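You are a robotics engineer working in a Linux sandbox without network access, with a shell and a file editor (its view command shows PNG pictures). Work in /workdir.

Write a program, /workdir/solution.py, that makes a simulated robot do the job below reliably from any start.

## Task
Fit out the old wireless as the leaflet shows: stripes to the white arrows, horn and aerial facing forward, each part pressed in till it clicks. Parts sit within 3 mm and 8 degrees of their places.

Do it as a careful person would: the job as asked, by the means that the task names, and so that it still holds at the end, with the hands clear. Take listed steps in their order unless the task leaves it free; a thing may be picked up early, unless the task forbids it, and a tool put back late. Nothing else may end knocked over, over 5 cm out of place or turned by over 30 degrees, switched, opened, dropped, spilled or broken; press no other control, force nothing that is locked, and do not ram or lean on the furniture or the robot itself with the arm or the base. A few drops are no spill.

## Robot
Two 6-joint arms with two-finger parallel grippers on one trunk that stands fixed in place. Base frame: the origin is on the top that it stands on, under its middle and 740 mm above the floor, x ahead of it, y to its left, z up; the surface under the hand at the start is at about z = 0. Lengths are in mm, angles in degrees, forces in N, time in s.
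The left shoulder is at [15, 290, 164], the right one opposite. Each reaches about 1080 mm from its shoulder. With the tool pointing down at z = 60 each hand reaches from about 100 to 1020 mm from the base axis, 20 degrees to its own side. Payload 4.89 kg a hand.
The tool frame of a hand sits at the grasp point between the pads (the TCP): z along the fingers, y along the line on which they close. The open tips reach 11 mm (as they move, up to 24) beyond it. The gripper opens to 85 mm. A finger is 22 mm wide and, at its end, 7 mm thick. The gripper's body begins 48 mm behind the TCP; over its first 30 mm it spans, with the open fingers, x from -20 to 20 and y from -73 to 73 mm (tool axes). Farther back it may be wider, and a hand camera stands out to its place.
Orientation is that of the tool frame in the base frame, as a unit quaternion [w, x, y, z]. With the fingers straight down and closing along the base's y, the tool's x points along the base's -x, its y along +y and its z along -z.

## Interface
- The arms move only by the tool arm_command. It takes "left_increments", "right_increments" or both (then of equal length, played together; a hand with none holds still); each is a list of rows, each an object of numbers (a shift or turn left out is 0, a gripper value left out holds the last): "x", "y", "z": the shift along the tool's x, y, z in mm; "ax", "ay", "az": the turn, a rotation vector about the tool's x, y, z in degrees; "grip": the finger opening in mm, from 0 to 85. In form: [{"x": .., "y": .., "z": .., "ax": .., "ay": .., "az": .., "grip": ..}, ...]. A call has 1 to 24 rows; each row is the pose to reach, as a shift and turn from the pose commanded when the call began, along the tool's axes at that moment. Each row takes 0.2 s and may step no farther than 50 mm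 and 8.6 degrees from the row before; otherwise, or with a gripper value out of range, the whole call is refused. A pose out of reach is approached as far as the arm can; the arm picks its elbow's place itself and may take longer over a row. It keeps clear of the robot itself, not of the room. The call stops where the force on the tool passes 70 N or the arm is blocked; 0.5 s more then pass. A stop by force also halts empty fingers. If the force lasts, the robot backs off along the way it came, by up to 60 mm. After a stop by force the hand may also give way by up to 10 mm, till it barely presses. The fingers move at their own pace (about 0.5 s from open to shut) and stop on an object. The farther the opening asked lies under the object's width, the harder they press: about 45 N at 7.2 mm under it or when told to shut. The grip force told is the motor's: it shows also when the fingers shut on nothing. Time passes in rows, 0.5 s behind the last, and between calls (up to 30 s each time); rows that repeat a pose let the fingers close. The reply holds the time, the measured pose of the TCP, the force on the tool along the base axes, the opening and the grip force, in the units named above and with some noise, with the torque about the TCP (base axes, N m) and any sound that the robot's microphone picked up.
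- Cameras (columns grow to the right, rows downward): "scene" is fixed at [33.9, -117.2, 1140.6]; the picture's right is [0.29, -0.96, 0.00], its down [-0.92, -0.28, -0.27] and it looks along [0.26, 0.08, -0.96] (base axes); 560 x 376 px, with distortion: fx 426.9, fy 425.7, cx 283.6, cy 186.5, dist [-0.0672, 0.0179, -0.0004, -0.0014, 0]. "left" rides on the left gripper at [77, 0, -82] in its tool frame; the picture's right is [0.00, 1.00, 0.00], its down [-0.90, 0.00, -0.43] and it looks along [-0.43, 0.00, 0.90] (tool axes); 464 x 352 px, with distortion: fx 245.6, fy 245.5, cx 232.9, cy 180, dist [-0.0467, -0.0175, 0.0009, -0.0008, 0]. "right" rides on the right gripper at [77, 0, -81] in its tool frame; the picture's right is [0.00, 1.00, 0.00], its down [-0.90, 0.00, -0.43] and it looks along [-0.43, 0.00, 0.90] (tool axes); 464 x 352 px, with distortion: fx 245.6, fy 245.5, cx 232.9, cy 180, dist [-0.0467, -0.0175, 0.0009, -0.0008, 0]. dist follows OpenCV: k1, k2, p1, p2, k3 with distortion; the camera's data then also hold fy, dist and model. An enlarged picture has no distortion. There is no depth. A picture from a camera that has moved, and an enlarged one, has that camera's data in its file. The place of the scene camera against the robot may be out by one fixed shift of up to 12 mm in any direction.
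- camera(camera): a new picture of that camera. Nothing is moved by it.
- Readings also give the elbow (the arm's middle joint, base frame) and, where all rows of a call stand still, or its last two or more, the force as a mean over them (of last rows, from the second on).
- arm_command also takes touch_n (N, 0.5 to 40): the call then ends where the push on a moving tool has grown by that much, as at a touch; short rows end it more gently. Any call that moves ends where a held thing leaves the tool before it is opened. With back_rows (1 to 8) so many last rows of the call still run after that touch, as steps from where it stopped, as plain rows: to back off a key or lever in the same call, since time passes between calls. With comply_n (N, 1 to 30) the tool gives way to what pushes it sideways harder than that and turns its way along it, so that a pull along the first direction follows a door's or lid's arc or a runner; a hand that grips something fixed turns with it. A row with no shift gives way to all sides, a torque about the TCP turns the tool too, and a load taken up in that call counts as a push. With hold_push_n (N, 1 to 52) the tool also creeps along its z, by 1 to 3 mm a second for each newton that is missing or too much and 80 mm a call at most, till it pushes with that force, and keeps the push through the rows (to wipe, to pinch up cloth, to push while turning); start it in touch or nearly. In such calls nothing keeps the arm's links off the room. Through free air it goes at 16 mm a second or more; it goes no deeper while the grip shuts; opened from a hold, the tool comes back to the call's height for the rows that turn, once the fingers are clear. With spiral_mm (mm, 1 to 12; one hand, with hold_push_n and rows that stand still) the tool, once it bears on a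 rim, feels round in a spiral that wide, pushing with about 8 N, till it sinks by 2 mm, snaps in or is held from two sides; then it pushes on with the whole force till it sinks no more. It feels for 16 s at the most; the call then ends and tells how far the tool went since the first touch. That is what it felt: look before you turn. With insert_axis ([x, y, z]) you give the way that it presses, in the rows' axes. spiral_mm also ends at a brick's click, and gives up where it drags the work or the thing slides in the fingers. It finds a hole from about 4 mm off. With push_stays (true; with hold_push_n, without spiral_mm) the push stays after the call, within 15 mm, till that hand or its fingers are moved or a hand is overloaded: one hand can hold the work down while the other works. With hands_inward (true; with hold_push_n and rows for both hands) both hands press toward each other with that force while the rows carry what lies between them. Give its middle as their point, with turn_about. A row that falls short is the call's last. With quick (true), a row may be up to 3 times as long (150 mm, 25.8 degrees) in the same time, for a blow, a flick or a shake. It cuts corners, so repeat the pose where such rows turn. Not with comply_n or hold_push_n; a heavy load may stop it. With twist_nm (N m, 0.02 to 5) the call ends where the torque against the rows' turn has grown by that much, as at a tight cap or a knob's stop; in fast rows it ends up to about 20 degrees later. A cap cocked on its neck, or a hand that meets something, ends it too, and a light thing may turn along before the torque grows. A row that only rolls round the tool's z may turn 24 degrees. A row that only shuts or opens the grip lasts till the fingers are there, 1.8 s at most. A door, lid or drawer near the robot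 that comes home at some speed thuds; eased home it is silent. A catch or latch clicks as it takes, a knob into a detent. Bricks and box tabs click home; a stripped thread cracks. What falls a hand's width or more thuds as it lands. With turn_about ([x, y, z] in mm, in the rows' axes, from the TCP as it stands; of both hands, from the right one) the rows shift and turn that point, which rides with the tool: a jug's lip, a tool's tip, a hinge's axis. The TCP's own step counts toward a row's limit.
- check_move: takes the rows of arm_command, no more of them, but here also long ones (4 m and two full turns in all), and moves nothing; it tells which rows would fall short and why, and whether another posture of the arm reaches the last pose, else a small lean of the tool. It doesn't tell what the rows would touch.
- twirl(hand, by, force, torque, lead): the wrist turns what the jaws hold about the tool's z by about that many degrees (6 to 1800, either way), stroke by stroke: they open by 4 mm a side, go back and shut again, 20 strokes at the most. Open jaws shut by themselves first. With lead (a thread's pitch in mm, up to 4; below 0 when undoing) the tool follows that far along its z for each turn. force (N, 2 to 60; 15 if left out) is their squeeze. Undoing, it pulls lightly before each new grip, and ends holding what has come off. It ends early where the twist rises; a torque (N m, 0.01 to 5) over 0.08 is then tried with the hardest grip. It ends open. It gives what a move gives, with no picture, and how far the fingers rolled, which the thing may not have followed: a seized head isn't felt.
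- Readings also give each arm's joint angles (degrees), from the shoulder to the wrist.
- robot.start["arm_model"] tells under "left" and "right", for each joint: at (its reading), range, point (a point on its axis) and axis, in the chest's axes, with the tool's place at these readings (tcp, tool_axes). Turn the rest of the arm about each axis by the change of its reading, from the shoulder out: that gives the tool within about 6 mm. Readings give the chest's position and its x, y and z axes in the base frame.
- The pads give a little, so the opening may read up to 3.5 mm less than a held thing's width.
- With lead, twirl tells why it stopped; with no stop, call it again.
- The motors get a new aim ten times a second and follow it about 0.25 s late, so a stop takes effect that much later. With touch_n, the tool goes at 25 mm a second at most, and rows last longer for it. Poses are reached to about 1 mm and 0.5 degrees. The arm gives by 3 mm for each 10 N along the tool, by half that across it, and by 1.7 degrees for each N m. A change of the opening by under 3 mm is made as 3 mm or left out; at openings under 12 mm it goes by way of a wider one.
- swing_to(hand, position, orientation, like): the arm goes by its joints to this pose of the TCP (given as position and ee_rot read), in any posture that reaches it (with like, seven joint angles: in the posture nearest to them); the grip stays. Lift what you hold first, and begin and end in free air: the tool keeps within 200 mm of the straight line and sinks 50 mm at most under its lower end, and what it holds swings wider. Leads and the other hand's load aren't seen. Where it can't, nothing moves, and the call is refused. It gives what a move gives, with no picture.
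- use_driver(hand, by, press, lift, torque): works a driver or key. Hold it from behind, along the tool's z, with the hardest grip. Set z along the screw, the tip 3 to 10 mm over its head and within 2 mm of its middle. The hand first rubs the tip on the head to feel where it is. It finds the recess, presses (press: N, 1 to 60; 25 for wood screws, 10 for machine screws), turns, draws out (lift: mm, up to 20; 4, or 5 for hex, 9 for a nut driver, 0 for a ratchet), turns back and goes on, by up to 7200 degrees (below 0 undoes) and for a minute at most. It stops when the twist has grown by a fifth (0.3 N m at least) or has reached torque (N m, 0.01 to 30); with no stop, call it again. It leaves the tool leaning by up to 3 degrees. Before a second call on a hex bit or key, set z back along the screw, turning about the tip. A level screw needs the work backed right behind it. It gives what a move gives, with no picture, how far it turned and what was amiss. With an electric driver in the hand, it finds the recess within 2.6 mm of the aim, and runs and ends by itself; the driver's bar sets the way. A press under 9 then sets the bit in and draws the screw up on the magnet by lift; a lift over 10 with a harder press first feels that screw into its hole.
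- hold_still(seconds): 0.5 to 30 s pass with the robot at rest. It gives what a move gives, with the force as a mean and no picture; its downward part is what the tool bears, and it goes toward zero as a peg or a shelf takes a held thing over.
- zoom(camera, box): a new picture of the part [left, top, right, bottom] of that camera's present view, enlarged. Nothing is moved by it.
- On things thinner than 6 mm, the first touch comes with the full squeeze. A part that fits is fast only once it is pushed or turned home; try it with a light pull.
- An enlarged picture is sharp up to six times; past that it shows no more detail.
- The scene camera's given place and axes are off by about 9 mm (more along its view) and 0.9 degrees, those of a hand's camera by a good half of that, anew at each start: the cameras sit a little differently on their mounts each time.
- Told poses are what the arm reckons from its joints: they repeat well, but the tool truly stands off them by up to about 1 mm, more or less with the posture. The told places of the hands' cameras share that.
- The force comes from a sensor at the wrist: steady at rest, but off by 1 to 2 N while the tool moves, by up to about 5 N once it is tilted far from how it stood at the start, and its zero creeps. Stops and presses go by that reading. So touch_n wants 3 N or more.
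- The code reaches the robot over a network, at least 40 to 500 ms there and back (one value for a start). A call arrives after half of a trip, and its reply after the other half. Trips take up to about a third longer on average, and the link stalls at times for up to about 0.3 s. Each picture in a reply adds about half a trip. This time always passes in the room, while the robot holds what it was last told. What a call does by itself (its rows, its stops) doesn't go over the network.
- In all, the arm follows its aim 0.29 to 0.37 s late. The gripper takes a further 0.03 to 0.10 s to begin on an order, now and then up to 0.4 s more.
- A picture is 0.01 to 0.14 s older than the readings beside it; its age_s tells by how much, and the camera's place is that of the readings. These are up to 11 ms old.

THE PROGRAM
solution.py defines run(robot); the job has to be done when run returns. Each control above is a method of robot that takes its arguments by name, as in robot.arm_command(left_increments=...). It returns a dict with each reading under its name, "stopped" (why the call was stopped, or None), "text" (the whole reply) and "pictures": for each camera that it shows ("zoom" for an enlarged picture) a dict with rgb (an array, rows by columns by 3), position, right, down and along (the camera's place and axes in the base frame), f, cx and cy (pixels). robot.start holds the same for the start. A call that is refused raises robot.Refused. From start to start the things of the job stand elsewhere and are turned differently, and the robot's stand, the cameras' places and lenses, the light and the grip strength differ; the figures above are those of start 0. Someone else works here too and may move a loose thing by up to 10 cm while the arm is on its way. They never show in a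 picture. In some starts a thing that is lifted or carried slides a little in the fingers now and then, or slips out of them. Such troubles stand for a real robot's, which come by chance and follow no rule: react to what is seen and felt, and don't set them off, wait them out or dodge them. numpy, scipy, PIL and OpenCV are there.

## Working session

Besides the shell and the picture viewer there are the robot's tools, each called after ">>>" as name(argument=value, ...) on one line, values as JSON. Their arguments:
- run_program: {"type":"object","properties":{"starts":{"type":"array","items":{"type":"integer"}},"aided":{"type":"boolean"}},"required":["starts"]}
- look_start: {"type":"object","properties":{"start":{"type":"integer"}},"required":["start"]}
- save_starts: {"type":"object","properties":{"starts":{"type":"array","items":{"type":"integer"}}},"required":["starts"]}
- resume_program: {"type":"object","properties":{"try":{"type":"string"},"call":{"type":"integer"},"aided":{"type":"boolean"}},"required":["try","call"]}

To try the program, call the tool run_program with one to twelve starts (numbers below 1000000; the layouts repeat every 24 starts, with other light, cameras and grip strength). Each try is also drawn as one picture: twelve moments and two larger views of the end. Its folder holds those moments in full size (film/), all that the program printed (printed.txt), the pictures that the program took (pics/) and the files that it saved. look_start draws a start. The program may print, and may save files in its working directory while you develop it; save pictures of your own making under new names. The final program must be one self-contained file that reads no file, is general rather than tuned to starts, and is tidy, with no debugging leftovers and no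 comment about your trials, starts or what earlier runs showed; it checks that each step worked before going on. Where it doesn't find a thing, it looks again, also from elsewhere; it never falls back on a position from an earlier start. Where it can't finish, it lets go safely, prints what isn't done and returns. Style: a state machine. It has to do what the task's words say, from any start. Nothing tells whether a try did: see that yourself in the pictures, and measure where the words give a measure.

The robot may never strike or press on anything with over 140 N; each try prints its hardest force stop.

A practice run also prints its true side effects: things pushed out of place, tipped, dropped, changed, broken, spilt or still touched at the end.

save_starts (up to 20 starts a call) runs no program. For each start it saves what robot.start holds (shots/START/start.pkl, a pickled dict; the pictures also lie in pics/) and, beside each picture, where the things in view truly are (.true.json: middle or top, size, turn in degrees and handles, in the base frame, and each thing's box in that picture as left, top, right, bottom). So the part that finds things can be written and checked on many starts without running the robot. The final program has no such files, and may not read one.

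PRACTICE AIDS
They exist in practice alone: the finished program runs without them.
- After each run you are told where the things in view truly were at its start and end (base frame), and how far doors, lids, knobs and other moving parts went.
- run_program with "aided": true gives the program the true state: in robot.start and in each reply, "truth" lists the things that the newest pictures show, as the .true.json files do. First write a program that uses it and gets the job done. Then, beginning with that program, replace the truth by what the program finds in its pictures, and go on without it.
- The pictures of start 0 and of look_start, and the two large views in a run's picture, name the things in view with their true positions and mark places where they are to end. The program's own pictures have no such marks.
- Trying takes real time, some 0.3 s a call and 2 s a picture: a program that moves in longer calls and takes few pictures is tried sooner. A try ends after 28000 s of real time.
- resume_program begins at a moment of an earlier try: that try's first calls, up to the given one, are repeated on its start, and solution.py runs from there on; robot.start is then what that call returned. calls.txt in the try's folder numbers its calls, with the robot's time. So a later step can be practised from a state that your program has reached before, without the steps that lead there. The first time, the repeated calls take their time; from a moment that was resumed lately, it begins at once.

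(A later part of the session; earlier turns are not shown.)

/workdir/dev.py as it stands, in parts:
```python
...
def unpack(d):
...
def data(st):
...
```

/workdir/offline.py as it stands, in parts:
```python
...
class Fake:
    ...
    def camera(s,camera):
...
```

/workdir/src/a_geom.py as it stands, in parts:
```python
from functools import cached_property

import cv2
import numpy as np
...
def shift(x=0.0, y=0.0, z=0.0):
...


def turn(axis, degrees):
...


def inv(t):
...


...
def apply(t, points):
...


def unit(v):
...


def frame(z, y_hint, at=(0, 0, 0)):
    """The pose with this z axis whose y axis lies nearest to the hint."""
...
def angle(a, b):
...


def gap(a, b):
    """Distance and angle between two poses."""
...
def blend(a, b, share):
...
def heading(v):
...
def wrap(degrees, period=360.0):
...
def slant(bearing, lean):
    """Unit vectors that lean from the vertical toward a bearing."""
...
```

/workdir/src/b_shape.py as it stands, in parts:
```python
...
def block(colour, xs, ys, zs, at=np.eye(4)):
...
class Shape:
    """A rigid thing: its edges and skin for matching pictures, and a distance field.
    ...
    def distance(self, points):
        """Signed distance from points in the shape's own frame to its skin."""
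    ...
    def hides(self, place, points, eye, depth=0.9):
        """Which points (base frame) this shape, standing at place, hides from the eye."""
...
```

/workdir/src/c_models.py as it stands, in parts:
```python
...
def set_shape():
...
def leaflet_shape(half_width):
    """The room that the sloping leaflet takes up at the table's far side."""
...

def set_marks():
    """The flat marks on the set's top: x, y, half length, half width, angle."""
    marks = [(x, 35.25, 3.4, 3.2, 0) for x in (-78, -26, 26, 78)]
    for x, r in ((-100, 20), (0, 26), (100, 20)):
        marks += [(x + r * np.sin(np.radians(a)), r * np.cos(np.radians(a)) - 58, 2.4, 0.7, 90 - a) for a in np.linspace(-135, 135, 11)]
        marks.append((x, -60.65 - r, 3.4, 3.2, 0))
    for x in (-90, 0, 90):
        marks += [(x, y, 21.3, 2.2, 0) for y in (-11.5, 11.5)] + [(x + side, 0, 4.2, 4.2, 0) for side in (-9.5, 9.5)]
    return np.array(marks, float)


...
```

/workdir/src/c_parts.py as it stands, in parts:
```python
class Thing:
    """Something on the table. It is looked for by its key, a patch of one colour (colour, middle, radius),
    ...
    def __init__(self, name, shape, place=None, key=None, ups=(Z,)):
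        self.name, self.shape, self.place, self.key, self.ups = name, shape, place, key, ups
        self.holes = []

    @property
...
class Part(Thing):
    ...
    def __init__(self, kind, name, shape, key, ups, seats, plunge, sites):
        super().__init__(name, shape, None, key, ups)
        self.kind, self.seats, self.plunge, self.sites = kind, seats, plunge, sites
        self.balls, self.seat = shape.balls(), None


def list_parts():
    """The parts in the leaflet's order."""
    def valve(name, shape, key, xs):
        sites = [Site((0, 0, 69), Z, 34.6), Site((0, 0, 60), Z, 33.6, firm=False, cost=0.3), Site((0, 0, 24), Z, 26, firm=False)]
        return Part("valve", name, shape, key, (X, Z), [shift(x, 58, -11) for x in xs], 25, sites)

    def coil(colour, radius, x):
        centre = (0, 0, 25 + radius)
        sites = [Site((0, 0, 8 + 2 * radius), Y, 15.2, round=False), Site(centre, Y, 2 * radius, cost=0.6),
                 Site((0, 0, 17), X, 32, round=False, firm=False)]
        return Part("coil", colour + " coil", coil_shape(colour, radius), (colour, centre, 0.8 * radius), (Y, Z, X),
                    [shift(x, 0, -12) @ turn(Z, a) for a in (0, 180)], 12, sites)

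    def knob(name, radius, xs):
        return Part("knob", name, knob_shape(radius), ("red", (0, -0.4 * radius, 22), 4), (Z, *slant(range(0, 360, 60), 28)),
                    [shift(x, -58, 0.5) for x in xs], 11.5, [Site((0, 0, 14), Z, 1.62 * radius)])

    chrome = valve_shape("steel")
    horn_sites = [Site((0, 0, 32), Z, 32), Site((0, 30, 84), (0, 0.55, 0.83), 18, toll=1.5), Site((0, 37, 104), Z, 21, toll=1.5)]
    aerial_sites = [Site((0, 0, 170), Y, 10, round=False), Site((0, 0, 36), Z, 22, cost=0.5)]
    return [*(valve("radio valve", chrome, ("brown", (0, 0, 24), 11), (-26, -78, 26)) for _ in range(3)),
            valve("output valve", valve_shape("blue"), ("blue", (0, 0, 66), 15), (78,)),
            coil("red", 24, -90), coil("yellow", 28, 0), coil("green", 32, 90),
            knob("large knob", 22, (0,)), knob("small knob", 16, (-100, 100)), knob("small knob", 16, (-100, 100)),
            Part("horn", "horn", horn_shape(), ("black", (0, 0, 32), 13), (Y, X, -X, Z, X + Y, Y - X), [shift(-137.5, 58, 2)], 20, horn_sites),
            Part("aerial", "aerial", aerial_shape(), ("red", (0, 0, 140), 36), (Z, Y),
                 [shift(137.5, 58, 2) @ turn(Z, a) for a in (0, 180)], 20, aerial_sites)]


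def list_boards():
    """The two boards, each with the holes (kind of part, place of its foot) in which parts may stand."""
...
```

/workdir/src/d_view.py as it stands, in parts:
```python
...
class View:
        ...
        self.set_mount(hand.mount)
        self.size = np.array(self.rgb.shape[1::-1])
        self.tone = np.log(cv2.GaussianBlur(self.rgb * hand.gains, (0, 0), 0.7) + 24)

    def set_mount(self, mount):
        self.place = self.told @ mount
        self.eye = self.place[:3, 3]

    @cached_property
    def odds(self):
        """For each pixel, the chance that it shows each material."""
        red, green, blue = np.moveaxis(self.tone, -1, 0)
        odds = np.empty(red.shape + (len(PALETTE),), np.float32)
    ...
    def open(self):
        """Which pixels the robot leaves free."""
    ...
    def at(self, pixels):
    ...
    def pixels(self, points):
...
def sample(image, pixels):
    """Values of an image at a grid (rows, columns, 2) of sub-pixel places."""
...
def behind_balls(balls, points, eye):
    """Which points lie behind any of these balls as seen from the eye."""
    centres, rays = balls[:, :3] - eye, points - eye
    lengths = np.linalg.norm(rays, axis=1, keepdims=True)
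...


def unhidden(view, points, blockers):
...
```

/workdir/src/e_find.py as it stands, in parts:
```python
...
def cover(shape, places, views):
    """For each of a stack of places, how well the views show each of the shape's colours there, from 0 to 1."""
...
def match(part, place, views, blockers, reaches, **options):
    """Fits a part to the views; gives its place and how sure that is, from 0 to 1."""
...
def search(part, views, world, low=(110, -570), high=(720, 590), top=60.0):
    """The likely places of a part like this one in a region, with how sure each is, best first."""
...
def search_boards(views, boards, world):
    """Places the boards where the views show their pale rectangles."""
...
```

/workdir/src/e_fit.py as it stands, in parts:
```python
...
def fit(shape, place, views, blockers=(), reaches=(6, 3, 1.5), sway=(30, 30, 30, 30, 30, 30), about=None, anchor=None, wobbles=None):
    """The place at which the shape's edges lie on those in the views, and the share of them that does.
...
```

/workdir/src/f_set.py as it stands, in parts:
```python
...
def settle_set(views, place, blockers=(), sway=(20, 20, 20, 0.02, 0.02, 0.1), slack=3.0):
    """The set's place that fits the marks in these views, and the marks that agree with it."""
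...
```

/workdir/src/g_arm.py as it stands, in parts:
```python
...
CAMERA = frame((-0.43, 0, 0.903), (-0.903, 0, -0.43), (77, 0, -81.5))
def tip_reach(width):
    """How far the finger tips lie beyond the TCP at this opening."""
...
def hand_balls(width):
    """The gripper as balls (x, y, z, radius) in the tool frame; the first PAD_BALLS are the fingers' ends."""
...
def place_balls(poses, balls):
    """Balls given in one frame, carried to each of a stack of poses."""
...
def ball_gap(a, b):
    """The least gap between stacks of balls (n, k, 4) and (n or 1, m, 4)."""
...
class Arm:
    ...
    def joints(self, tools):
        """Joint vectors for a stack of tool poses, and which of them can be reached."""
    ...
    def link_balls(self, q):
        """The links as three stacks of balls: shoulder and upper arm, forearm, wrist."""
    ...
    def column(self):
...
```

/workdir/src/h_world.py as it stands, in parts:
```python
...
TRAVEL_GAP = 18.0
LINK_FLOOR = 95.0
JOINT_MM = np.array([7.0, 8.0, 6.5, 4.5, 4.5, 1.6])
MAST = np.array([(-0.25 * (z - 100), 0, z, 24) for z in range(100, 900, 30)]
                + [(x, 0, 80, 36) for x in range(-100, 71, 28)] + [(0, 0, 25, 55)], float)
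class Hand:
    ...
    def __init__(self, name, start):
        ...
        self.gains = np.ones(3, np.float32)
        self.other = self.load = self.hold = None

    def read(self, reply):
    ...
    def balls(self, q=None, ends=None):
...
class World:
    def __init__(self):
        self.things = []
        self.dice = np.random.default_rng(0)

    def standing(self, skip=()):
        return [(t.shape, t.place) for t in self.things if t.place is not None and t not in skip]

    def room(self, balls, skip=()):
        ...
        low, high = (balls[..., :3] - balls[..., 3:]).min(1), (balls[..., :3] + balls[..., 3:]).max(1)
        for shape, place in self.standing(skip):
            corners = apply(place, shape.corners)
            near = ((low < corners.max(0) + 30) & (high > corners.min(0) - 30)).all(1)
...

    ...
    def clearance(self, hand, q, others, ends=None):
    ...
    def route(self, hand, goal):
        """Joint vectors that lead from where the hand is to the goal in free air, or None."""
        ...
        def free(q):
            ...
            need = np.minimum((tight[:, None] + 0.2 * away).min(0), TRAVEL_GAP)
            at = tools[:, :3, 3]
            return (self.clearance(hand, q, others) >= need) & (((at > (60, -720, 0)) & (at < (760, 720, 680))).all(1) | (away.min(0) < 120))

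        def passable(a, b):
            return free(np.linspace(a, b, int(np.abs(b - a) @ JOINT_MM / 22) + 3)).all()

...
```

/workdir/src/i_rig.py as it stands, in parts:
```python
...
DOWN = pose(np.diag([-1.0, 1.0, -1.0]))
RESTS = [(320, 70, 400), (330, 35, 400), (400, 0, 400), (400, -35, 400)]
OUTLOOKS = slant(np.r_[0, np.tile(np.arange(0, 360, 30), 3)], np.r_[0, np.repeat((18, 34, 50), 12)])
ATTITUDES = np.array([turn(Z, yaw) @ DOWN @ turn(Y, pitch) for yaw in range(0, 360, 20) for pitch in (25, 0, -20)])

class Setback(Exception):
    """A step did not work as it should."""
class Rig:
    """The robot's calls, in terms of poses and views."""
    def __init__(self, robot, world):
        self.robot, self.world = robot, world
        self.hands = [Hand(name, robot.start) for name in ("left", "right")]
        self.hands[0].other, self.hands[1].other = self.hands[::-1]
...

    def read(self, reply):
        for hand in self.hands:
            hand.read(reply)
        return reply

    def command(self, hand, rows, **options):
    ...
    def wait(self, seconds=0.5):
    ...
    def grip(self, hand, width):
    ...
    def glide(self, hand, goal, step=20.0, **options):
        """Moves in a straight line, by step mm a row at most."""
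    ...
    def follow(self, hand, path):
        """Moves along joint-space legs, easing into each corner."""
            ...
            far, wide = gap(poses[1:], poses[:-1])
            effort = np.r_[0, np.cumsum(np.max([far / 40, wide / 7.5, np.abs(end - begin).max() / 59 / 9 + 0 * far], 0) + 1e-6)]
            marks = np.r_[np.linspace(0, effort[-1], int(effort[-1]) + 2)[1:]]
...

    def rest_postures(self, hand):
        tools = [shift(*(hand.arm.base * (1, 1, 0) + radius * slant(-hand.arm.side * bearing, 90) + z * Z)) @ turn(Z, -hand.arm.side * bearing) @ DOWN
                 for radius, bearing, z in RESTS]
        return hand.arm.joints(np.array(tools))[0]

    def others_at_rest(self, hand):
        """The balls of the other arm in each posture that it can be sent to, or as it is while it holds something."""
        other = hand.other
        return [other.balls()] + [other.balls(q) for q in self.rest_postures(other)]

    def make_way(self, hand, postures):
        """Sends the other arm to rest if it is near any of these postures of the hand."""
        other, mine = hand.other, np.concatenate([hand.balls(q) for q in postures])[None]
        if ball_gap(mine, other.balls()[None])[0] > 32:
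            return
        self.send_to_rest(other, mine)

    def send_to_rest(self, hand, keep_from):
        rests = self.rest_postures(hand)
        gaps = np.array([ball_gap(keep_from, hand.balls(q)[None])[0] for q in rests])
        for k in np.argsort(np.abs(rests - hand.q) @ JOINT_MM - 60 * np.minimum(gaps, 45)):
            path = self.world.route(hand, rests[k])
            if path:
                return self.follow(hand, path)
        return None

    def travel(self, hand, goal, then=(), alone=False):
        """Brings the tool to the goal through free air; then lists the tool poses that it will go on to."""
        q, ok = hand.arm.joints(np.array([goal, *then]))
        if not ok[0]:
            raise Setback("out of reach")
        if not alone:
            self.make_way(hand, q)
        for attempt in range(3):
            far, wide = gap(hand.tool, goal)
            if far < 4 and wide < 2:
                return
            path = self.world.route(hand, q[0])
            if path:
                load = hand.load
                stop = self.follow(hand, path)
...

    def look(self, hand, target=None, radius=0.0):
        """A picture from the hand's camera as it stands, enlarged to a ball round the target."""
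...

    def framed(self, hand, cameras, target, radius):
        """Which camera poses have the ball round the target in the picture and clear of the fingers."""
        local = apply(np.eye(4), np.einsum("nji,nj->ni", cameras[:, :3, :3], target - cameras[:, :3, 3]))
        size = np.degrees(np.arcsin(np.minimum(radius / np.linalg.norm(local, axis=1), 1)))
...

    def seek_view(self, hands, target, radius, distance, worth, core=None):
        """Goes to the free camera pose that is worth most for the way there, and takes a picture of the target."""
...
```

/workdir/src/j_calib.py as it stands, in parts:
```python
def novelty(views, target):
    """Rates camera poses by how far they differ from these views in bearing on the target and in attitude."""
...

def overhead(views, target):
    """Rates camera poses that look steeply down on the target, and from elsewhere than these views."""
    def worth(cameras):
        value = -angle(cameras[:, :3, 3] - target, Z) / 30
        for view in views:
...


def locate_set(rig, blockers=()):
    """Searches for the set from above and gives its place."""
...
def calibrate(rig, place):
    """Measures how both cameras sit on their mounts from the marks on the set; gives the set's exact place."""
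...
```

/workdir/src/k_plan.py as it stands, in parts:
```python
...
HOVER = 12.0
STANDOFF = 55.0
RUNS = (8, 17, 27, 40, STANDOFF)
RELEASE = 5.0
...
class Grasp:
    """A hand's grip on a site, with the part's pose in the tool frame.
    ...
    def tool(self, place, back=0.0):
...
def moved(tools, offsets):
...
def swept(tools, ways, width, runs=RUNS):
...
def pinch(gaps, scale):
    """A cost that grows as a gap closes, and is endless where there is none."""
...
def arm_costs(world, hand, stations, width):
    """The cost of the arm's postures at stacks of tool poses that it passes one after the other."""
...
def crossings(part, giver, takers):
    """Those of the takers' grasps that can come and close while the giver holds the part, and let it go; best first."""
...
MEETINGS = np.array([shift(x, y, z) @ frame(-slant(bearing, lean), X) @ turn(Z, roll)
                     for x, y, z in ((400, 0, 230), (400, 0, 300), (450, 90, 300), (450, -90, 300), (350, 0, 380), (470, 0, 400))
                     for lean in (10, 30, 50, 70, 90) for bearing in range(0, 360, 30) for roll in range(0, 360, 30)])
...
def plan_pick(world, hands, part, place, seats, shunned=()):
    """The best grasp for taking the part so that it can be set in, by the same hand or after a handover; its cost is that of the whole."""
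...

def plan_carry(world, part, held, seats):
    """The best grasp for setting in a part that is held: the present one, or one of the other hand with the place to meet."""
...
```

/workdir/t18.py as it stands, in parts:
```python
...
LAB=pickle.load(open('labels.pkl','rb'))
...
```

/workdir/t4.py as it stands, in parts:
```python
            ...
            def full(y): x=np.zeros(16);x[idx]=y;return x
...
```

```bash
cd /workdir; cat >> src/e_find.py <<'E'


AROUND = np.arange(0, 360, 2)


def base_bands(view, place, blockers):
    """Round a valve's base: how pale it is, and how squarely the view sees it there (0 where it doesn't)."""
    normals = slant(AROUND - 90, 90)
    points = apply(place, 13.3 * normals + np.arange(20.0, 35.0, 2)[:, None, None] * Z)
    facing = (unit(view.eye - points[3]) * (normals @ place[:3, :3].T)).sum(1)
    seen = unhidden(view, points.reshape(-1, 3), blockers).reshape(points.shape[:2]) & (facing > 0.1)
    pale = np.ma.masked_array(sample(view.tone, view.pixels(points))[..., 2], ~seen)
    weight = np.where(seen.sum(0) >= 3, facing, 0)
    pale = np.ma.median(pale, 0).filled(0)
    return pale - (np.percentile(pale[weight > 0], 35) if weight.any() else 0), weight


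def find_stripe(shape, place, views, blockers):
    """The valve's place turned so that its front lies on the white stripe, how clear the stripe is, and where nobody has looked."""
    total, whole, worst = np.zeros(len(AROUND)), np.full(len(AROUND), 0.05), np.full(len(AROUND), 9.0)
    for view in views:
        pale, weight = base_bands(view, place, [(shape, place), *blockers])
        inner = np.sort([np.roll(pale, k) for k in range(-3, 4)], 0)[:4].mean(0)
        sides = [np.where(np.roll(weight, 8 * s) > 0.15, np.mean([np.roll(pale, k * s) for k in (7, 8, 9)], 0), 0) for s in (-1, 1)]
        score, weight = inner - 0.7 * np.maximum(*sides) - 0.3 * np.minimum(*sides), np.maximum(weight - 0.25, 0) * (np.roll(weight, 3) * np.roll(weight, -3) > 0)
        total, whole = total + weight * score, whole + weight
        worst = np.minimum(worst, np.where(weight > 0.25, ndimage.maximum_filter1d(score, 9, mode="wrap"), 9))
    score = np.minimum(total / whole, 2 * worst)
    best = score.argmax()
    near = np.maximum(np.roll(score, 5 - best)[:11] - 0.5 * score[best], 1e-6)
    return place @ turn(Z, AROUND[best] + 2 * (near @ np.arange(-5, 6)) / near.sum()), score[best], AROUND[whole < 0.25]
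E
cat > t26.py <<'E'
from t22 import *
rows=[]
for st in range(12):
    D=data(st)
    for (t,vs),(T,q) in zip(D['close'],LAB[st]):
        if 'valve' not in t['name']: continue
        p=[x for x in PP if x.name==t['name']][0] if 'PP' in globals() else None
        if p is None: PP=list_parts(); p=[x for x in PP if x.name==t['name']][0]
        V=[unpack(v) for v in vs]
        if t['tilt']>45: T=frame(T[:3,2],-Z,T[:3,3])
        T,q=match(p,T,V,[],(4,2.5,1.5))
        Q,s,un=find_stripe(p.shape,T,V,[])
        a=heading((inv(T)@Q)[:3,0]); one=[find_stripe(p.shape,T,[v],[]) for v in V]
        print(st,t['name'][0],t['tilt'],f'q{q:.2f} a {a:.0f} s {s:.2f} unseen {2*len(un)}',' '.join(f"({heading((inv(T)@o[0])[:3,0]):.0f} {o[1]:.2f})" for o in one))
E
export OMP_NUM_THREADS=1 OPENBLAS_NUM_THREADS=1; python t26.py
```

```text
0 r 102 q0.62 a -40 s 0.19 unseen 196 (-32 0.20) (-17 0.44) (20 0.73)
0 o 86 q0.79 a 91 s 0.30 unseen 200 (-67 0.27) (91 0.30) (30 0.50)
0 r 86 q0.67 a -78 s 0.58 unseen 198 (22 0.28) (-30 0.21) (-78 0.58)
0 r 86 q0.64 a -80 s 0.62 unseen 212 (-68 0.38) (-80 0.62) (-78 0.44)
1 r 86 q0.65 a -69 s 0.40 unseen 204 (-69 0.40) (99 0.23) (-56 0.10)
1 r 0 q0.63 a 0 s 0.95 unseen 230 (0 0.00) (-22 0.09) (0 0.95)
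1 o 86 q0.77 a -78 s 0.56 unseen 198 (-67 0.35) (-78 0.56) (4 0.43)
1 r 84 q0.68 a -95 s 0.47 unseen 204 (-68 0.27) (-1 0.42) (-95 0.47)
2 r 99 q0.60 a -59 s 0.79 unseen 196 (-62 0.90) (-9 0.55) (-58 0.88)
2 o 86 q0.60 a 32 s 0.16 unseen 210 (28 0.53) (47 0.29) (26 0.34)
2 r 86 q0.69 a -70 s 0.43 unseen 208 (-70 0.43) (-46 0.13) (44 0.16)
2 r 86 q0.64 a -80 s 0.84 unseen 208 (-24 0.26) (-80 0.84) (-80 0.70)
3 r 102 q0.58 a 57 s 1.01 unseen 200 (62 0.73) (54 0.47) (56 1.28)
3 r 86 q0.66 a -70 s 0.11 unseen 212 (-70 0.11) (15 0.18) (-9 0.20)
3 r 0 q0.57 a 0 s 0.66 unseen 254 (0 0.00) (0 0.66) (166 0.10)
3 o 86 q0.74 a -78 s 0.81 unseen 208 (-26 0.53) (-80 0.68) (-77 0.89)
4 r 86 q0.63 a -67 s 0.67 unseen 210 (-67 0.67) (-37 0.10) (46 0.37)
4 r 86 q0.65 a -77 s 0.46 unseen 200 (-68 0.37) (49 0.40) (-77 0.46)
4 r 86 q0.64 a -88 s 0.90 unseen 212 (-12 0.15) (-87 0.83) (-87 0.71)
4 o 85 q0.79 a -81 s 0.88 unseen 210 (-37 0.34) (-82 0.66) (-81 0.86)
5 o 86 q0.80 a -10 s 0.96 unseen 200 (-12 0.83) (-7 0.94) (-10 1.12)
5 r 0 q0.53 a 2 s 0.38 unseen 288 (0 0.00) (152 0.05) (2 0.38)
5 r 86 q0.66 a 94 s 0.12 unseen 214 (67 0.13) (18 0.32) (-12 0.24)
5 r 86 q0.64 a -97 s 0.86 unseen 206 (35 0.32) (23 0.21) (-97 0.86)
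6 r 86 q0.70 a 20 s 0.09 unseen 208 (12 0.09) (18 0.36) (-36 0.07)
6 r 86 q0.63 a -66 s 0.68 unseen 200 (-66 0.68) (89 0.21) (105 0.50)
6 o 86 q0.77 a -79 s 0.58 unseen 210 (-68 0.17) (-80 0.49) (-79 0.59)
6 r 84 q0.64 a -77 s 0.73 unseen 178 (27 0.37) (-77 0.73) (43 0.43)
7 o 100 q0.68 a -103 s 0.43 unseen 192 (10 0.49) (-16 0.54) (-50 0.57)
7 r 86 q0.64 a 103 s 0.47 unseen 202 (65 0.14) (103 0.47) (36 0.31)
7 r 0 q0.14 a 73 s 0.10 unseen 328 (0 0.00) (73 0.10) (-178 0.03)
7 r 86 q0.03 a -92 s 0.14 unseen 206 (-42 0.07) (-92 0.20) (-93 0.07)
8 r 86 q0.69 a 98 s 0.69 unseen 196 (1 0.08) (98 0.69) (23 0.06)
8 o 84 q0.82 a 31 s 0.16 unseen 204 (30 0.42) (36 0.07) (-44 0.47)
8 r 86 q0.61 a -75 s 0.57 unseen 196 (-67 0.53) (79 0.25) (-75 0.57)
8 r 86 q0.65 a -90 s 0.58 unseen 196 (-68 0.19) (-90 0.58) (13 0.15)
9 r 84 q0.07 a -93 s 0.05 unseen 212 (19 0.12) (-15 0.10) (-81 0.05)
9 r 84 q0.63 a 34 s 0.34 unseen 176 (-39 0.45) (36 0.62) (-53 0.54)
9 o 85 q0.11 a 94 s 0.24 unseen 178 (66 0.27) (94 0.24) (14 0.16)
9 r 86 q0.02 a 53 s 0.13 unseen 204 (-18 0.14) (-47 0.19) (-79 0.10)
9 o 86 q0.07 a -67 s 0.24 unseen 200 (-1 0.25) (-7 0.33) (11 0.32)
9 r 86 q0.06 a -100 s 0.19 unseen 198 (60 0.15) (-59 0.18) (-100 0.19)
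9 r 86 q0.13 a 75 s 0.12 unseen 194 (48 0.12) (30 0.14) (9 0.19)
9 r 86 q0.07 a 71 s 0.32 unseen 210 (-66 0.17) (71 0.32) (-67 0.27)
10 r 86 q0.62 a -42 s 0.02 unseen 202 (-28 0.45) (-62 0.16) (-46 0.45)
10 o 86 q0.86 a 100 s 0.00 unseen 198 (-22 0.03) (-16 0.10) (43 0.06)
10 r 86 q0.59 a -79 s 0.45 unseen 192 (-68 0.36) (86 0.11) (-79 0.45)
10 r 86 q0.66 a -80 s 0.65 unseen 192 (68 0.23) (-80 0.65) (91 0.14)
11 o 86 q0.87 a -19 s 0.01 unseen 214 (-71 0.03) (36 0.09) (41 0.10)
11 r 86 q0.66 a -78 s 0.72 unseen 198 (-69 0.47) (-78 0.72) (-31 0.35)
11 r 86 q0.65 a -10 s 1.33 unseen 212 (-11 1.39) (-9 1.17) (-9 1.22)
11 r 0 q0.57 a 80 s 0.17 unseen 238 (-0 0.00) (80 0.17) (-178 0.03)
```

```bash
cd /workdir; python - <<'E'
import re
def sub(f,a,b,n=1):
    s=open(f).read(); assert a in s,(f,a); open(f,'w').write(s.replace(a,b) if n==0 else s.replace(a,b,n))
# stripe
s=open('src/e_find.py').read(); s=s[:s.index('def find_stripe')]+'''def find_stripe(shape, place, views, blockers, within=180):
    """The valve's place turned so that its front lies on the white stripe, how clear the stripe is, and how well each side was seen."""
    total, whole, worst = np.zeros(len(AROUND)), np.full(len(AROUND), 0.05), np.full(len(AROUND), 9.0)
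    for view in views:
        seen = fit(shape, place, [view], blockers, (2, 1.2), (1.5, 1.5, 1.5, 0.7, 0.7, 0.01), place @ shift(z=26))[0]
        pale, weight = base_bands(view, seen, [(shape, seen), *blockers])
        inner = np.sort([np.roll(pale, k) for k in range(-3, 4)], 0)[:4].mean(0)
        sides = [np.where(np.roll(weight, 8 * s) > 0.15, np.mean([np.roll(pale, k * s) for k in (7, 8, 9)], 0), 0) for s in (-1, 1)]
        score = inner - 0.7 * np.maximum(*sides) - 0.3 * np.minimum(*sides)
        weight = np.maximum(weight - 0.25, 0) * (np.roll(weight, 3) * np.roll(weight, -3) > 0)
        total, whole = total + weight * score, whole + weight
        worst = np.minimum(worst, np.where(weight > 0.25, ndimage.maximum_filter1d(score, 9, mode="wrap"), 9))
    score = np.minimum(total / whole, 2 * worst)
    best = np.where(np.abs(wrap(AROUND)) <= within, score, -9).argmax()
    near = np.maximum(np.roll(score, 5 - best)[:11] - 0.5 * score[best], 1e-6)
    return place @ turn(Z, AROUND[best] + 2 * (near @ np.arange(-5, 6)) / near.sum()), score[best], np.roll(whole, -best)
'''
open('src/e_find.py','w').write(s)
# things
sub('src/c_parts.py','''        self.holes = []
''','''        self.holes, self.opaque = [], True
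''')
sub('src/c_parts.py',"self.balls, self.seat = shape.balls(), None","self.balls, self.seat, self.last_seen, self.setbacks = shape.balls(), None, None, 0")
sub('src/c_parts.py',"(-26, -78, 26))","(-78, -26, 26))")
sub('src/c_models.py','''def set_marks():''','''def unseen_shape(top):
    """The room in which parts may stand that have not been found yet."""
    return Shape([block("other", (150, 520), (-560, 560), (0, top))], 8.0)


def set_marks():''')
sub('src/h_world.py','''        return [(t.shape, t.place) for t in self.things if t.place is not None and t not in skip]
''','''        """The shapes and places of the things that hide what lies behind them."""
        return [(t.shape, t.place) for t in self.things if t.place is not None and t.opaque and t not in skip]
''')
sub('src/h_world.py','''        for shape, place in self.standing(skip):
            corners''','''        for shape, place in ((t.shape, t.place) for t in self.things if t.place is not None and t not in skip):
            corners''')
sub('src/h_world.py',"self.other = self.load = self.hold = None","self.other = self.load = self.site = self.hold = None")
sub('src/h_world.py','''            at = tools[:, :3, 3]
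            return (self.clearance(hand, q, others) >= need) & (((at > (60, -720, 0)) & (at < (760, 720, 680))).all(1) | (away.min(0) < 120))
''','''            at = tools[:, :3, 3]
            high = at[:, 2] > np.minimum((tips[:, 2, 3:] + 0.25 * away).min(0) - 4, TRAVEL_FLOOR)
            inside = ((at > (60, -720, 0)) & (at < (760, 720, 700))).all(1) | (away.min(0) < 120)
            return (self.clearance(hand, q, others) >= need) & high & inside
''')
sub('src/h_world.py',"LINK_FLOOR = 95.0\n","TRAVEL_FLOOR = 160.0\nLINK_FLOOR = 95.0\n")
s=open('src/i_rig.py').read()
a=s.index('    def rest_postures'); b=s.index('    def look(')
s=s[:a]+'''    def rest_postures(self, hand):
        q = np.array([(j1, j2, j4, j2 + j4, 90, np.clip(hand.q[5], -120, 120)) for j1 in (-85, -50, -20, 10, 35) for j2, j4 in ((-30, 90), (-15, 50))])
        return q[self.world.clearance(hand, q, hand.other.arm.column()) > 8]

    def make_way(self, hand, postures):
        """Sends the other arm to rest if it is near any of these postures of the hand and holds nothing."""
        mine = np.concatenate([hand.balls(q) for q in postures])[None]
        if not hand.other.load and ball_gap(mine, hand.other.balls()[None])[0] < 32:
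            self.send_to_rest(hand.other, mine)

    def send_to_rest(self, hand, keep_from):
        rests = self.rest_postures(hand)
        gaps = np.array([min(ball_gap(keep_from, hand.balls(q)[None])[0], 60) for q in rests])
        for k in np.argsort(np.abs(rests - hand.q) @ JOINT_MM - 60 * gaps)[:4]:
            path = self.world.route(hand, rests[k])
            if path:
                return self.follow(hand, path)
        return None

    def travel(self, hand, goal, then=()):
        """Brings the tool to the goal through free air; then lists the tool poses that it will go on to."""
        q, ok = hand.arm.joints(np.array([goal, *then]))
        if not ok[0]:
            raise Setback("a pose is out of reach")
        self.make_way(hand, q)
        for attempt in range(3):
            if np.less(gap(hand.tool, goal), (4, 2)).all():
                return
            path = self.world.route(hand, q[0]) if self.world.clearance(hand, q[0], hand.other.balls())[0] > -1 else None
            if path:
                stop = self.follow(hand, path)
                self.check_load(hand)
                if stop:
                    self.glide(hand, shift(z=15) @ hand.tool, 6, touch_n=20)
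                    raise Setback("something is in the arm's way")
            elif attempt == 0 and not hand.other.load:
                self.send_to_rest(hand.other, np.concatenate([hand.balls(p) for p in np.linspace(hand.q, q[0], 4)])[None])
        if gap(hand.tool, goal)[0] > 8:
            raise Setback("there is no free way")

    def holds(self, hand, site):
        return hand.squeeze > 8 and abs(hand.width + 1 - site.width) < 6

    def check_load(self, hand):
        if hand.load and not self.holds(hand, hand.site):
            raise Setback("it has slipped in the fingers")

'''+s[b:]
a=s.index('    def seek_view')
s=s[:a]+'''    def seek_view(self, hands, target, radius, distance, worth, core=None, probes=None, blockers=()):
        """Goes to the free camera pose that is worth most for the way there, and takes a picture of the target.

        The ball of radius core has to be in the picture, and the probe points should not be hidden."""
        target, options = np.asarray(target, float), []
        probes = target[None] if probes is None else probes
        busy = np.concatenate([MAST] + [h.balls(ends=hand_balls(h.width)) if h.load else h.arm.column() for h in self.hands])
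        hidden = [np.any([behind_balls(busy, probes, eye)] + [shape.hides(place, probes, eye) for shape, place in blockers], 0).mean()
                  for eye in target + OUTLOOKS * distance]
        scales = np.repeat((1, 1.25, 1.55), len(OUTLOOKS))
        cameras = np.repeat((ATTITUDES @ CAMERA)[None], len(scales), 0)
        cameras[..., :3, 3] = (target + np.tile(OUTLOOKS, (3, 1)) * distance * scales[:, None])[:, None]
        cameras, flaws = cameras.reshape(-1, 4, 4), np.repeat(3 * np.tile(hidden, 3) + 0.6 * (scales - 1), len(ATTITUDES))
        for hand in hands:
            q, ok = hand.arm.joints(cameras @ inv(CAMERA))
            ok[ok] = self.framed(hand, cameras[ok], target, core or radius)
            value = worth(cameras[ok]) - flaws[ok] - np.abs(q[ok] - hand.q) @ JOINT_MM / 3000
            options += [(v, hand, posture, camera[:3, 3]) for v, posture, camera in zip(value, q[ok], cameras[ok])]
        options.sort(key=lambda option: -option[0])
        for first in range(0, min(len(options), 2400), 80):
            good = []
            for hand in hands:
                mine = [option for option in options[first:first + 80] if option[1] is hand]
                postures, others = np.reshape([option[2] for option in mine], (-1, 6)), hand.other.balls()
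                now, later = (self.world.clearance(hand, postures, balls) > TRAVEL_GAP + 2 for balls in (others, others if hand.other.load else hand.other.arm.column()))
                for (v, _, q, eye), free, links in zip(*(compress(items, later) for items in (mine, now, np.concatenate(hand.arm.link_balls(postures), 1)))):
                    screen = np.concatenate([links, others]) if free and not hand.other.load else links
                    good.append((v - 0.4 * (not free) - 3 * behind_balls(screen, probes, eye).mean(), hand, q))
            for _, hand, q in sorted(good, key=lambda option: -option[0])[:2]:
                try:
                    self.travel(hand, hand.arm.tools(q)[0])
                except Setback:
                    continue
                return self.look(hand, target, radius)
        raise Setback("there is no place to look from")
'''
s=s.replace('RESTS = [(320, 70, 400), (330, 35, 400), (400, 0, 400), (400, -35, 400)]\n','')
s=s.replace("np.tile(np.arange(0, 360, 30), 3)], np.r_[0, np.repeat((18, 34, 50), 12)])","np.tile(np.arange(0, 360, 30), 4)], np.r_[0, np.repeat((18, 34, 50, 66), 12)])")
s=s.replace("for pitch in (25, 0, -20)])","for pitch in (25, 0, -20, -40)])").replace("far / 40, wide","far / 36, wide")
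s=s.replace("local = apply(np.eye(4), np.einsum(\"nji,nj->ni\", cameras[:, :3, :3], target - cameras[:, :3, 3]))","local = np.einsum(\"nji,nj->ni\", cameras[:, :3, :3], target - cameras[:, :3, 3])")
open('src/i_rig.py','w').write(s)
sub('src/a_geom.py',"from functools import cached_property\n","from functools import cached_property\nfrom itertools import compress\n")
sub('src/d_view.py',"    centres, rays = balls[:, :3] - eye, points - eye","    centres, rays = balls[:, :3] - eye, points - eye")
E
cat > src/l_sight.py <<'E'


# ---------------------------------------------------------------- looking at the parts

SURE, LIKELY = 0.42, 0.2
CLEAR_STRIPE = 0.5
TABLE = ((110, -580), (730, 600))
CELLS = [np.array([x, side * y, 25.0]) for side in (1, -1) for x, y in ((240, 240), (440, 220), (440, 430), (240, 430))]


def from_side(direction, target):
    """Rates camera poses by how squarely they look at a side of the target that faces in this direction."""
    return lambda cameras: 3 * unit(cameras[:, :3, 3] - target) @ direction


class Sight:
    """Finds the things on the table and follows them, in the hand too."""

    def __init__(self, rig, wireless):
        self.rig, self.world, self.set = rig, rig.world, wireless
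        self.close_views, self.stripe = [], 0.0

    def free_hands(self):
        return [hand for hand in self.rig.hands if not hand.load]

    def sweep(self, cells, passes=2, distance=380):
        """Pictures of each cell of the table from above, from another side in each pass."""
        views = [[] for _ in cells]
        for first in range(0, len(cells), 4):
            for k in range(passes):
                for cell, seen in list(zip(cells, views))[first:first + 4][::(-1) ** k]:
                    whim = slant(self.world.dice.uniform(0, 360), 8)
                    seen.append(self.rig.seek_view(self.free_hands(), cell, 150, distance, overhead(seen, cell, whim), core=100))
        return sum(views, [])

    def view_of(self, part, place, hands, worth):
        middle, radius = apply(place, part.shape.middle), part.shape.reach + 14
        blockers = [(shape, at) for shape, at in self.world.standing([part]) if shape.distance(apply(inv(at), middle)) < 220]
        probes = apply(place, part.shape.skin_at[::len(part.shape.skin_at) // 14])
        return self.rig.seek_view(hands, middle, radius, 190 + 0.6 * radius, worth, 0.7 * radius, probes, blockers)

    def study(self, part, place, count=2):
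        """Looks closely at a part that should lie at this place; gives where it is and how sure that is."""
        views, others = [], self.world.standing([part])
        while len(views) < count:
            middle = apply(place, part.shape.middle)
            views.append(self.view_of(part, place, self.free_hands(), novelty(views, middle) if views else overhead([], middle)))
        place, quality = match(part, place, views, others, (6, 3.5, 2, 1.5))
        if quality < SURE + 0.1:
            leads = search(part, views, self.world, middle[:2] - 45, middle[:2] + 45, max(middle[2] + 20, 60))[:2]
            place, quality = max([(place, quality)] + [match(part, lead, views, others, (3, 1.5)) for lead, _ in leads], key=lambda f: f[1])
        self.close_views = views
        return place, quality

    def seek_stripe(self, part, place, views, hands):
        """Adds views of a valve till its stripe is clear, and gives the place turned to it, or else to the side that can't be seen."""
        others, tried = self.world.standing([part]), []
        while True:
            place, self.stripe, seen = find_stripe(part.shape, place, views, others)
            if self.stripe > CLEAR_STRIPE and seen[0] > 0.6:
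                return place
            base, normals = apply(place, (0, 0, 26)), slant(AROUND - 90, 90) @ place[:3, :3].T
            wanted = 1 / (0.4 + ndimage.uniform_filter1d(seen, 25, mode="wrap")) + 3 * (self.stripe > 0.35) * (AROUND == 0)
            wanted *= (normals[:, 2] > -0.35) * np.all([angle(normals, normal) > 40 for normal in tried], 0)
            if len(tried) == 3 or not wanted.any():
                return place if self.stripe > CLEAR_STRIPE else place @ turn(Z, AROUND[ndimage.uniform_filter1d(seen, 45, mode="wrap").argmin()])
            tried.append(normals[wanted.argmax()])
            views.append(self.view_of(part, place, hands, from_side(unit(tried[-1] + 0.3 * Z), base)))

    def find(self, part, views, low=TABLE[0], high=TABLE[1], top=60.0):
        """Places the part by the first lead from these views that is sure or that a close look bears out."""
        tested = []
        for place, quality in search(part, views, self.world, low, high, top):
            middle = apply(place, part.shape.middle)
            if quality < 0.1 or len(tested) == 4:
                break
            if all(np.linalg.norm(middle - other) > 25 for other in tested):
                tested.append(middle)
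                if quality < SURE + 0.16:
                    place, quality = self.study(part, place)
                if quality > SURE:
                    part.place = place
                    return True
        return False

    def find_near(self, part, point):
        """Searches the table and the set's top round a point."""
        cell = np.array([*np.clip(point[:2], (200, -480), (600, 480)), 30.0])
        return self.find(part, self.sweep([cell], 3, 340), np.maximum(cell[:2] - 190, TABLE[0]), np.minimum(cell[:2] + 190, TABLE[1]), 130.0)

    def set_in(self, view):
        """Where the set seems to stand in this view, or None if too few of its marks show."""
        seen, spots = settle_set([view], self.set.place, self.world.standing([self.set]) + self.loads(), (6, 6, 0.7, 0.0005, 0.0005, 0.03), 3.5)
        return seen if len(spots[0]) >= 5 else None

    def loads(self):
        return [(hand.load.shape, hand.tool @ hand.hold) for hand in self.rig.hands if hand.load]

    def follow_set(self, view):
        """Puts the set, and the parts that are in it, where this view shows it."""
        seen = self.set_in(view)
        if seen is not None:
            self.set.place = seen
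            for part in self.world.things:
                if isinstance(part, Part) and part.seat is not None:
                    part.place = seen @ part.seat
        return seen is not None

    def own_view(self, hand, part, place):
        return self.rig.look(hand, apply(place, part.shape.middle), part.shape.reach + 14)

    def side_view(self, hand, views):
        """A view of the hand's load by the other camera, from a new side, set right by the set's marks if it shows them."""
        part, place = hand.load, hand.tool @ hand.hold
        middle = apply(place, part.shape.middle)

        def worth(cameras):
            sights = unit(cameras[:, :3, 3] - middle)
            across = np.min([np.linalg.norm(np.cross(sights, unit(view.eye - middle)), axis=1) for view in views], 0)
            return 3 * across - 1.5 * np.abs(sights @ place[:3, 2]) - 0.7 * (part.kind == "valve") * sights @ place[:3, 1]

        view = self.view_of(part, place, [hand.other], worth)
        seen = self.set_in(self.rig.look(hand.other))
        if seen is not None:
            view.correct(self.set.place @ inv(seen))
        return view

    def track(self, hand, views):
        """Measures how the load sits in the hand; gives how sure that is."""
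        part, guess, about, others = hand.load, hand.tool @ hand.hold, hand.tool @ shift(z=12), self.world.standing()

        def refit(start):
            return match(part, start, views, others, (5, 3, 2, 1.5), sway=(4, 0.8, 4, 5, 8, 5), about=about, wobbles=[0.15 if v.hand is hand else 0.6 for v in views])

        place, quality = refit(guess)
        if quality < SURE:
            slips = np.array([about @ shift(x, 0, z) @ turn(Y, a) @ inv(about) @ guess for x in (-10, -5, 0, 5, 10) for z in (-6, 0, 6, 12) for a in range(-60, 61, 6)])
            for slip in slips[np.argsort(-cover(part.shape, slips, views))[:16:4]]:
                place, quality = max((place, quality + 0.03), refit(slip), key=lambda f: f[1])
        if quality > LIKELY:
            if part.kind == "valve":
                turned, self.stripe, seen = find_stripe(part.shape, place, views, others, 30)
                self.stripe *= seen[0] > 0.3
                place = turned if self.stripe > CLEAR_STRIPE else place
            hand.hold = inv(hand.tool) @ place
        return quality
E
python - <<'E'
def sub(f,a,b):
    s=open(f).read(); assert a in s,(f,a); open(f,'w').write(s.replace(a,b,1))
sub('/workdir/src/d_view.py','''    @cached_property
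    def odds''','''    def correct(self, change):
        self.place = change @ self.place
        self.eye = self.place[:3, 3]

    @cached_property
    def odds''')
sub('/workdir/src/j_calib.py',"def overhead(views, target):","def overhead(views, target, up=Z):")
sub('/workdir/src/j_calib.py',"value = -angle(cameras[:, :3, 3] - target, Z) / 30","value = -angle(cameras[:, :3, 3] - target, up) / 30")
sub('/workdir/src/l_sight.py',"""                place, quality = max((place, quality + 0.03), refit(slip), key=lambda f: f[1])
""","""                other, better = refit(slip)
                if better > quality + 0.04:
                    place, quality = other, better
""")
sub('/workdir/src/k_plan.py','''def plan_carry(''','''def plan_push(world, hands, part):
    """A push with shut fingers that brings a hemmed-in part into the open: the hand and its poses before and after, or None."""
    place, middle, options = part.place, part.middle, []
    body = place_balls(shift(z=2.5)[None] @ place, part.balls)
    halo = np.array([(*(middle + 0.6 * (apply(place, site.at) - middle) + (site.width / 2 + 13) * slant(bearing, 90) + 6 * Z), 9)
                     for site in part.sites for bearing in range(0, 360, 30)])
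    axis = heading(place[:3, 2])
    for bearing in axis + np.arange(0, 360, 180 if part.kind == "valve" else 30):
        way, runs = slant(bearing, 90), np.arange(0, 61, 6.0)
        gaps = world.room(body + np.c_[runs[:, None] * way, 0 * runs][:, None], [part])
        free = np.cumprod(gaps > min(gaps[0], 0) - 1.2).astype(bool) & (runs > 10)
        line = middle - np.arange(0, 2 * part.shape.reach)[:, None] * way
        rear = line[np.flatnonzero(part.shape.distance(apply(inv(place), line)) < 4).max(initial=0)]
        tools = np.array([frame(-slant(toward, lean), way, rear - 13 * way - 5 * Z) @ turn(Z, roll) @ shift(z=-tip_reach(0))
                          for toward, lean in [(0, 0), *((b, a) for b in bearing + np.arange(0, 360, 45) for a in (15, 30))] for roll in range(0, 360, 90)])
        coming = swept(tools, Z, 0, (0, *RUNS))
        costs = pinch(world.room(coming) - 0.5, 2.2) + (angle(-tools[:, :3, 2], Z) / 40) ** 2
        for run in runs[free][::-2]:
            ends = moved(tools, (run + 10) * way)
            room = np.minimum(world.room(halo[:, None] + (*(run * way), 0), [part]), 6).mean()
            totals = costs + pinch(world.room(swept(tools, way, 0, np.linspace(0, run + 10, 5)), [part]) - 0.5, 2.2) - room + run / 60
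            for hand in hands if np.all(np.abs(middle + run * way - (400, 0, 0))[:2] < (240, 520)) else ():
                total = totals + arm_costs(world, hand, [tools, ends, moved(tools, STANDOFF * Z)], 0)
                options.append((total.min(), hand, tools[total.argmin()], ends[total.argmin()]))
    best = min(options, key=lambda option: option[0], default=(np.inf,))
    return best[1:] if np.isfinite(best[0]) else None


def plan_carry(''')
E
cat > src/m_job.py <<'E'


# ---------------------------------------------------------------- the job

SETBACKS = 9
AWKWARD = 7.5
PRESS_N = 50.0


class Fitter:
    """The state machine: each state is a method that does one step, checks it and gives the next state."""

    def __init__(self, robot):
        self.parts, self.boards = list_parts(), list_boards()
        self.set = Thing("set", set_shape())
        self.leaflet = Thing("leaflet", leaflet_shape(620), np.eye(4))
        self.unseen = Thing("unseen", unseen_shape(212), np.eye(4))
        self.unseen.opaque = False
        self.world = World([self.set, self.leaflet, self.unseen, *self.boards, *self.parts])
        self.rig = Rig(robot, self.world)
        self.sight = Sight(self.rig, self.set)
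        self.part = self.grasp = self.meeting = None
        self.setbacks, self.shunned, self.rounds = 0, [], 0

    def run(self):
        state = self.find_set
        while state:
            try:
                state = state()
            except (Setback, self.rig.robot.Refused) as trouble:
                state = self.after(trouble, state)

    def after(self, trouble, state):
        """Counts a setback, and gives the state that deals with it."""
        culprit = self.part or self
        culprit.setbacks += 1
        print(f"{self.part.name if self.part else 'setting out'}: {trouble}")
        if state in (self.give_up, self.finish):
            return self.finish if state == self.give_up else self.report
        if culprit.setbacks > SETBACKS:
            return self.give_up
        return self.recover if self.part else state

    @property
    def carrier(self):
        return next((hand for hand in self.rig.hands if hand.load), None)

    def seats(self):
        """The poses in which the part may sit in the first of its sockets that is free."""
        taken = [part.seat for part in self.parts if part.seat is not None]
        free = [seat for seat in self.part.seats if all(gap(seat, other)[0] > 5 for other in taken)]
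        return [self.set.place @ seat for seat in free if gap(seat, free[0])[0] < 5]

    def seat(self):
        return min(self.seats(), key=lambda seat: gap(seat, self.grasp.seat)[1])

    def find_set(self):
        self.set.place = calibrate(self.rig, locate_set(self.rig))
        return self.survey

    def survey(self):
        """Finds the boards, then the tall parts, and then the others."""
        views = self.sight.sweep(CELLS)
        search_boards(views, self.boards, self.world)
        if any(board.place is None for board in self.boards):
            raise Setback("a board is not to be seen")
        self.leaflet.shape, self.leaflet.place = leaflet_shape(245), shift(y=self.boards[1].place[1, 3])
        for kinds, top in ((("horn", "aerial"), 212), (("coil", "valve", "knob"), 112)):
            self.unseen.shape = unseen_shape(top)
            for again in (False, True):
                missing = [part for kind in kinds for part in self.parts if part.kind == kind and part.place is None]
                if missing and again:
                    views += self.sight.sweep(CELLS, 1, 320)
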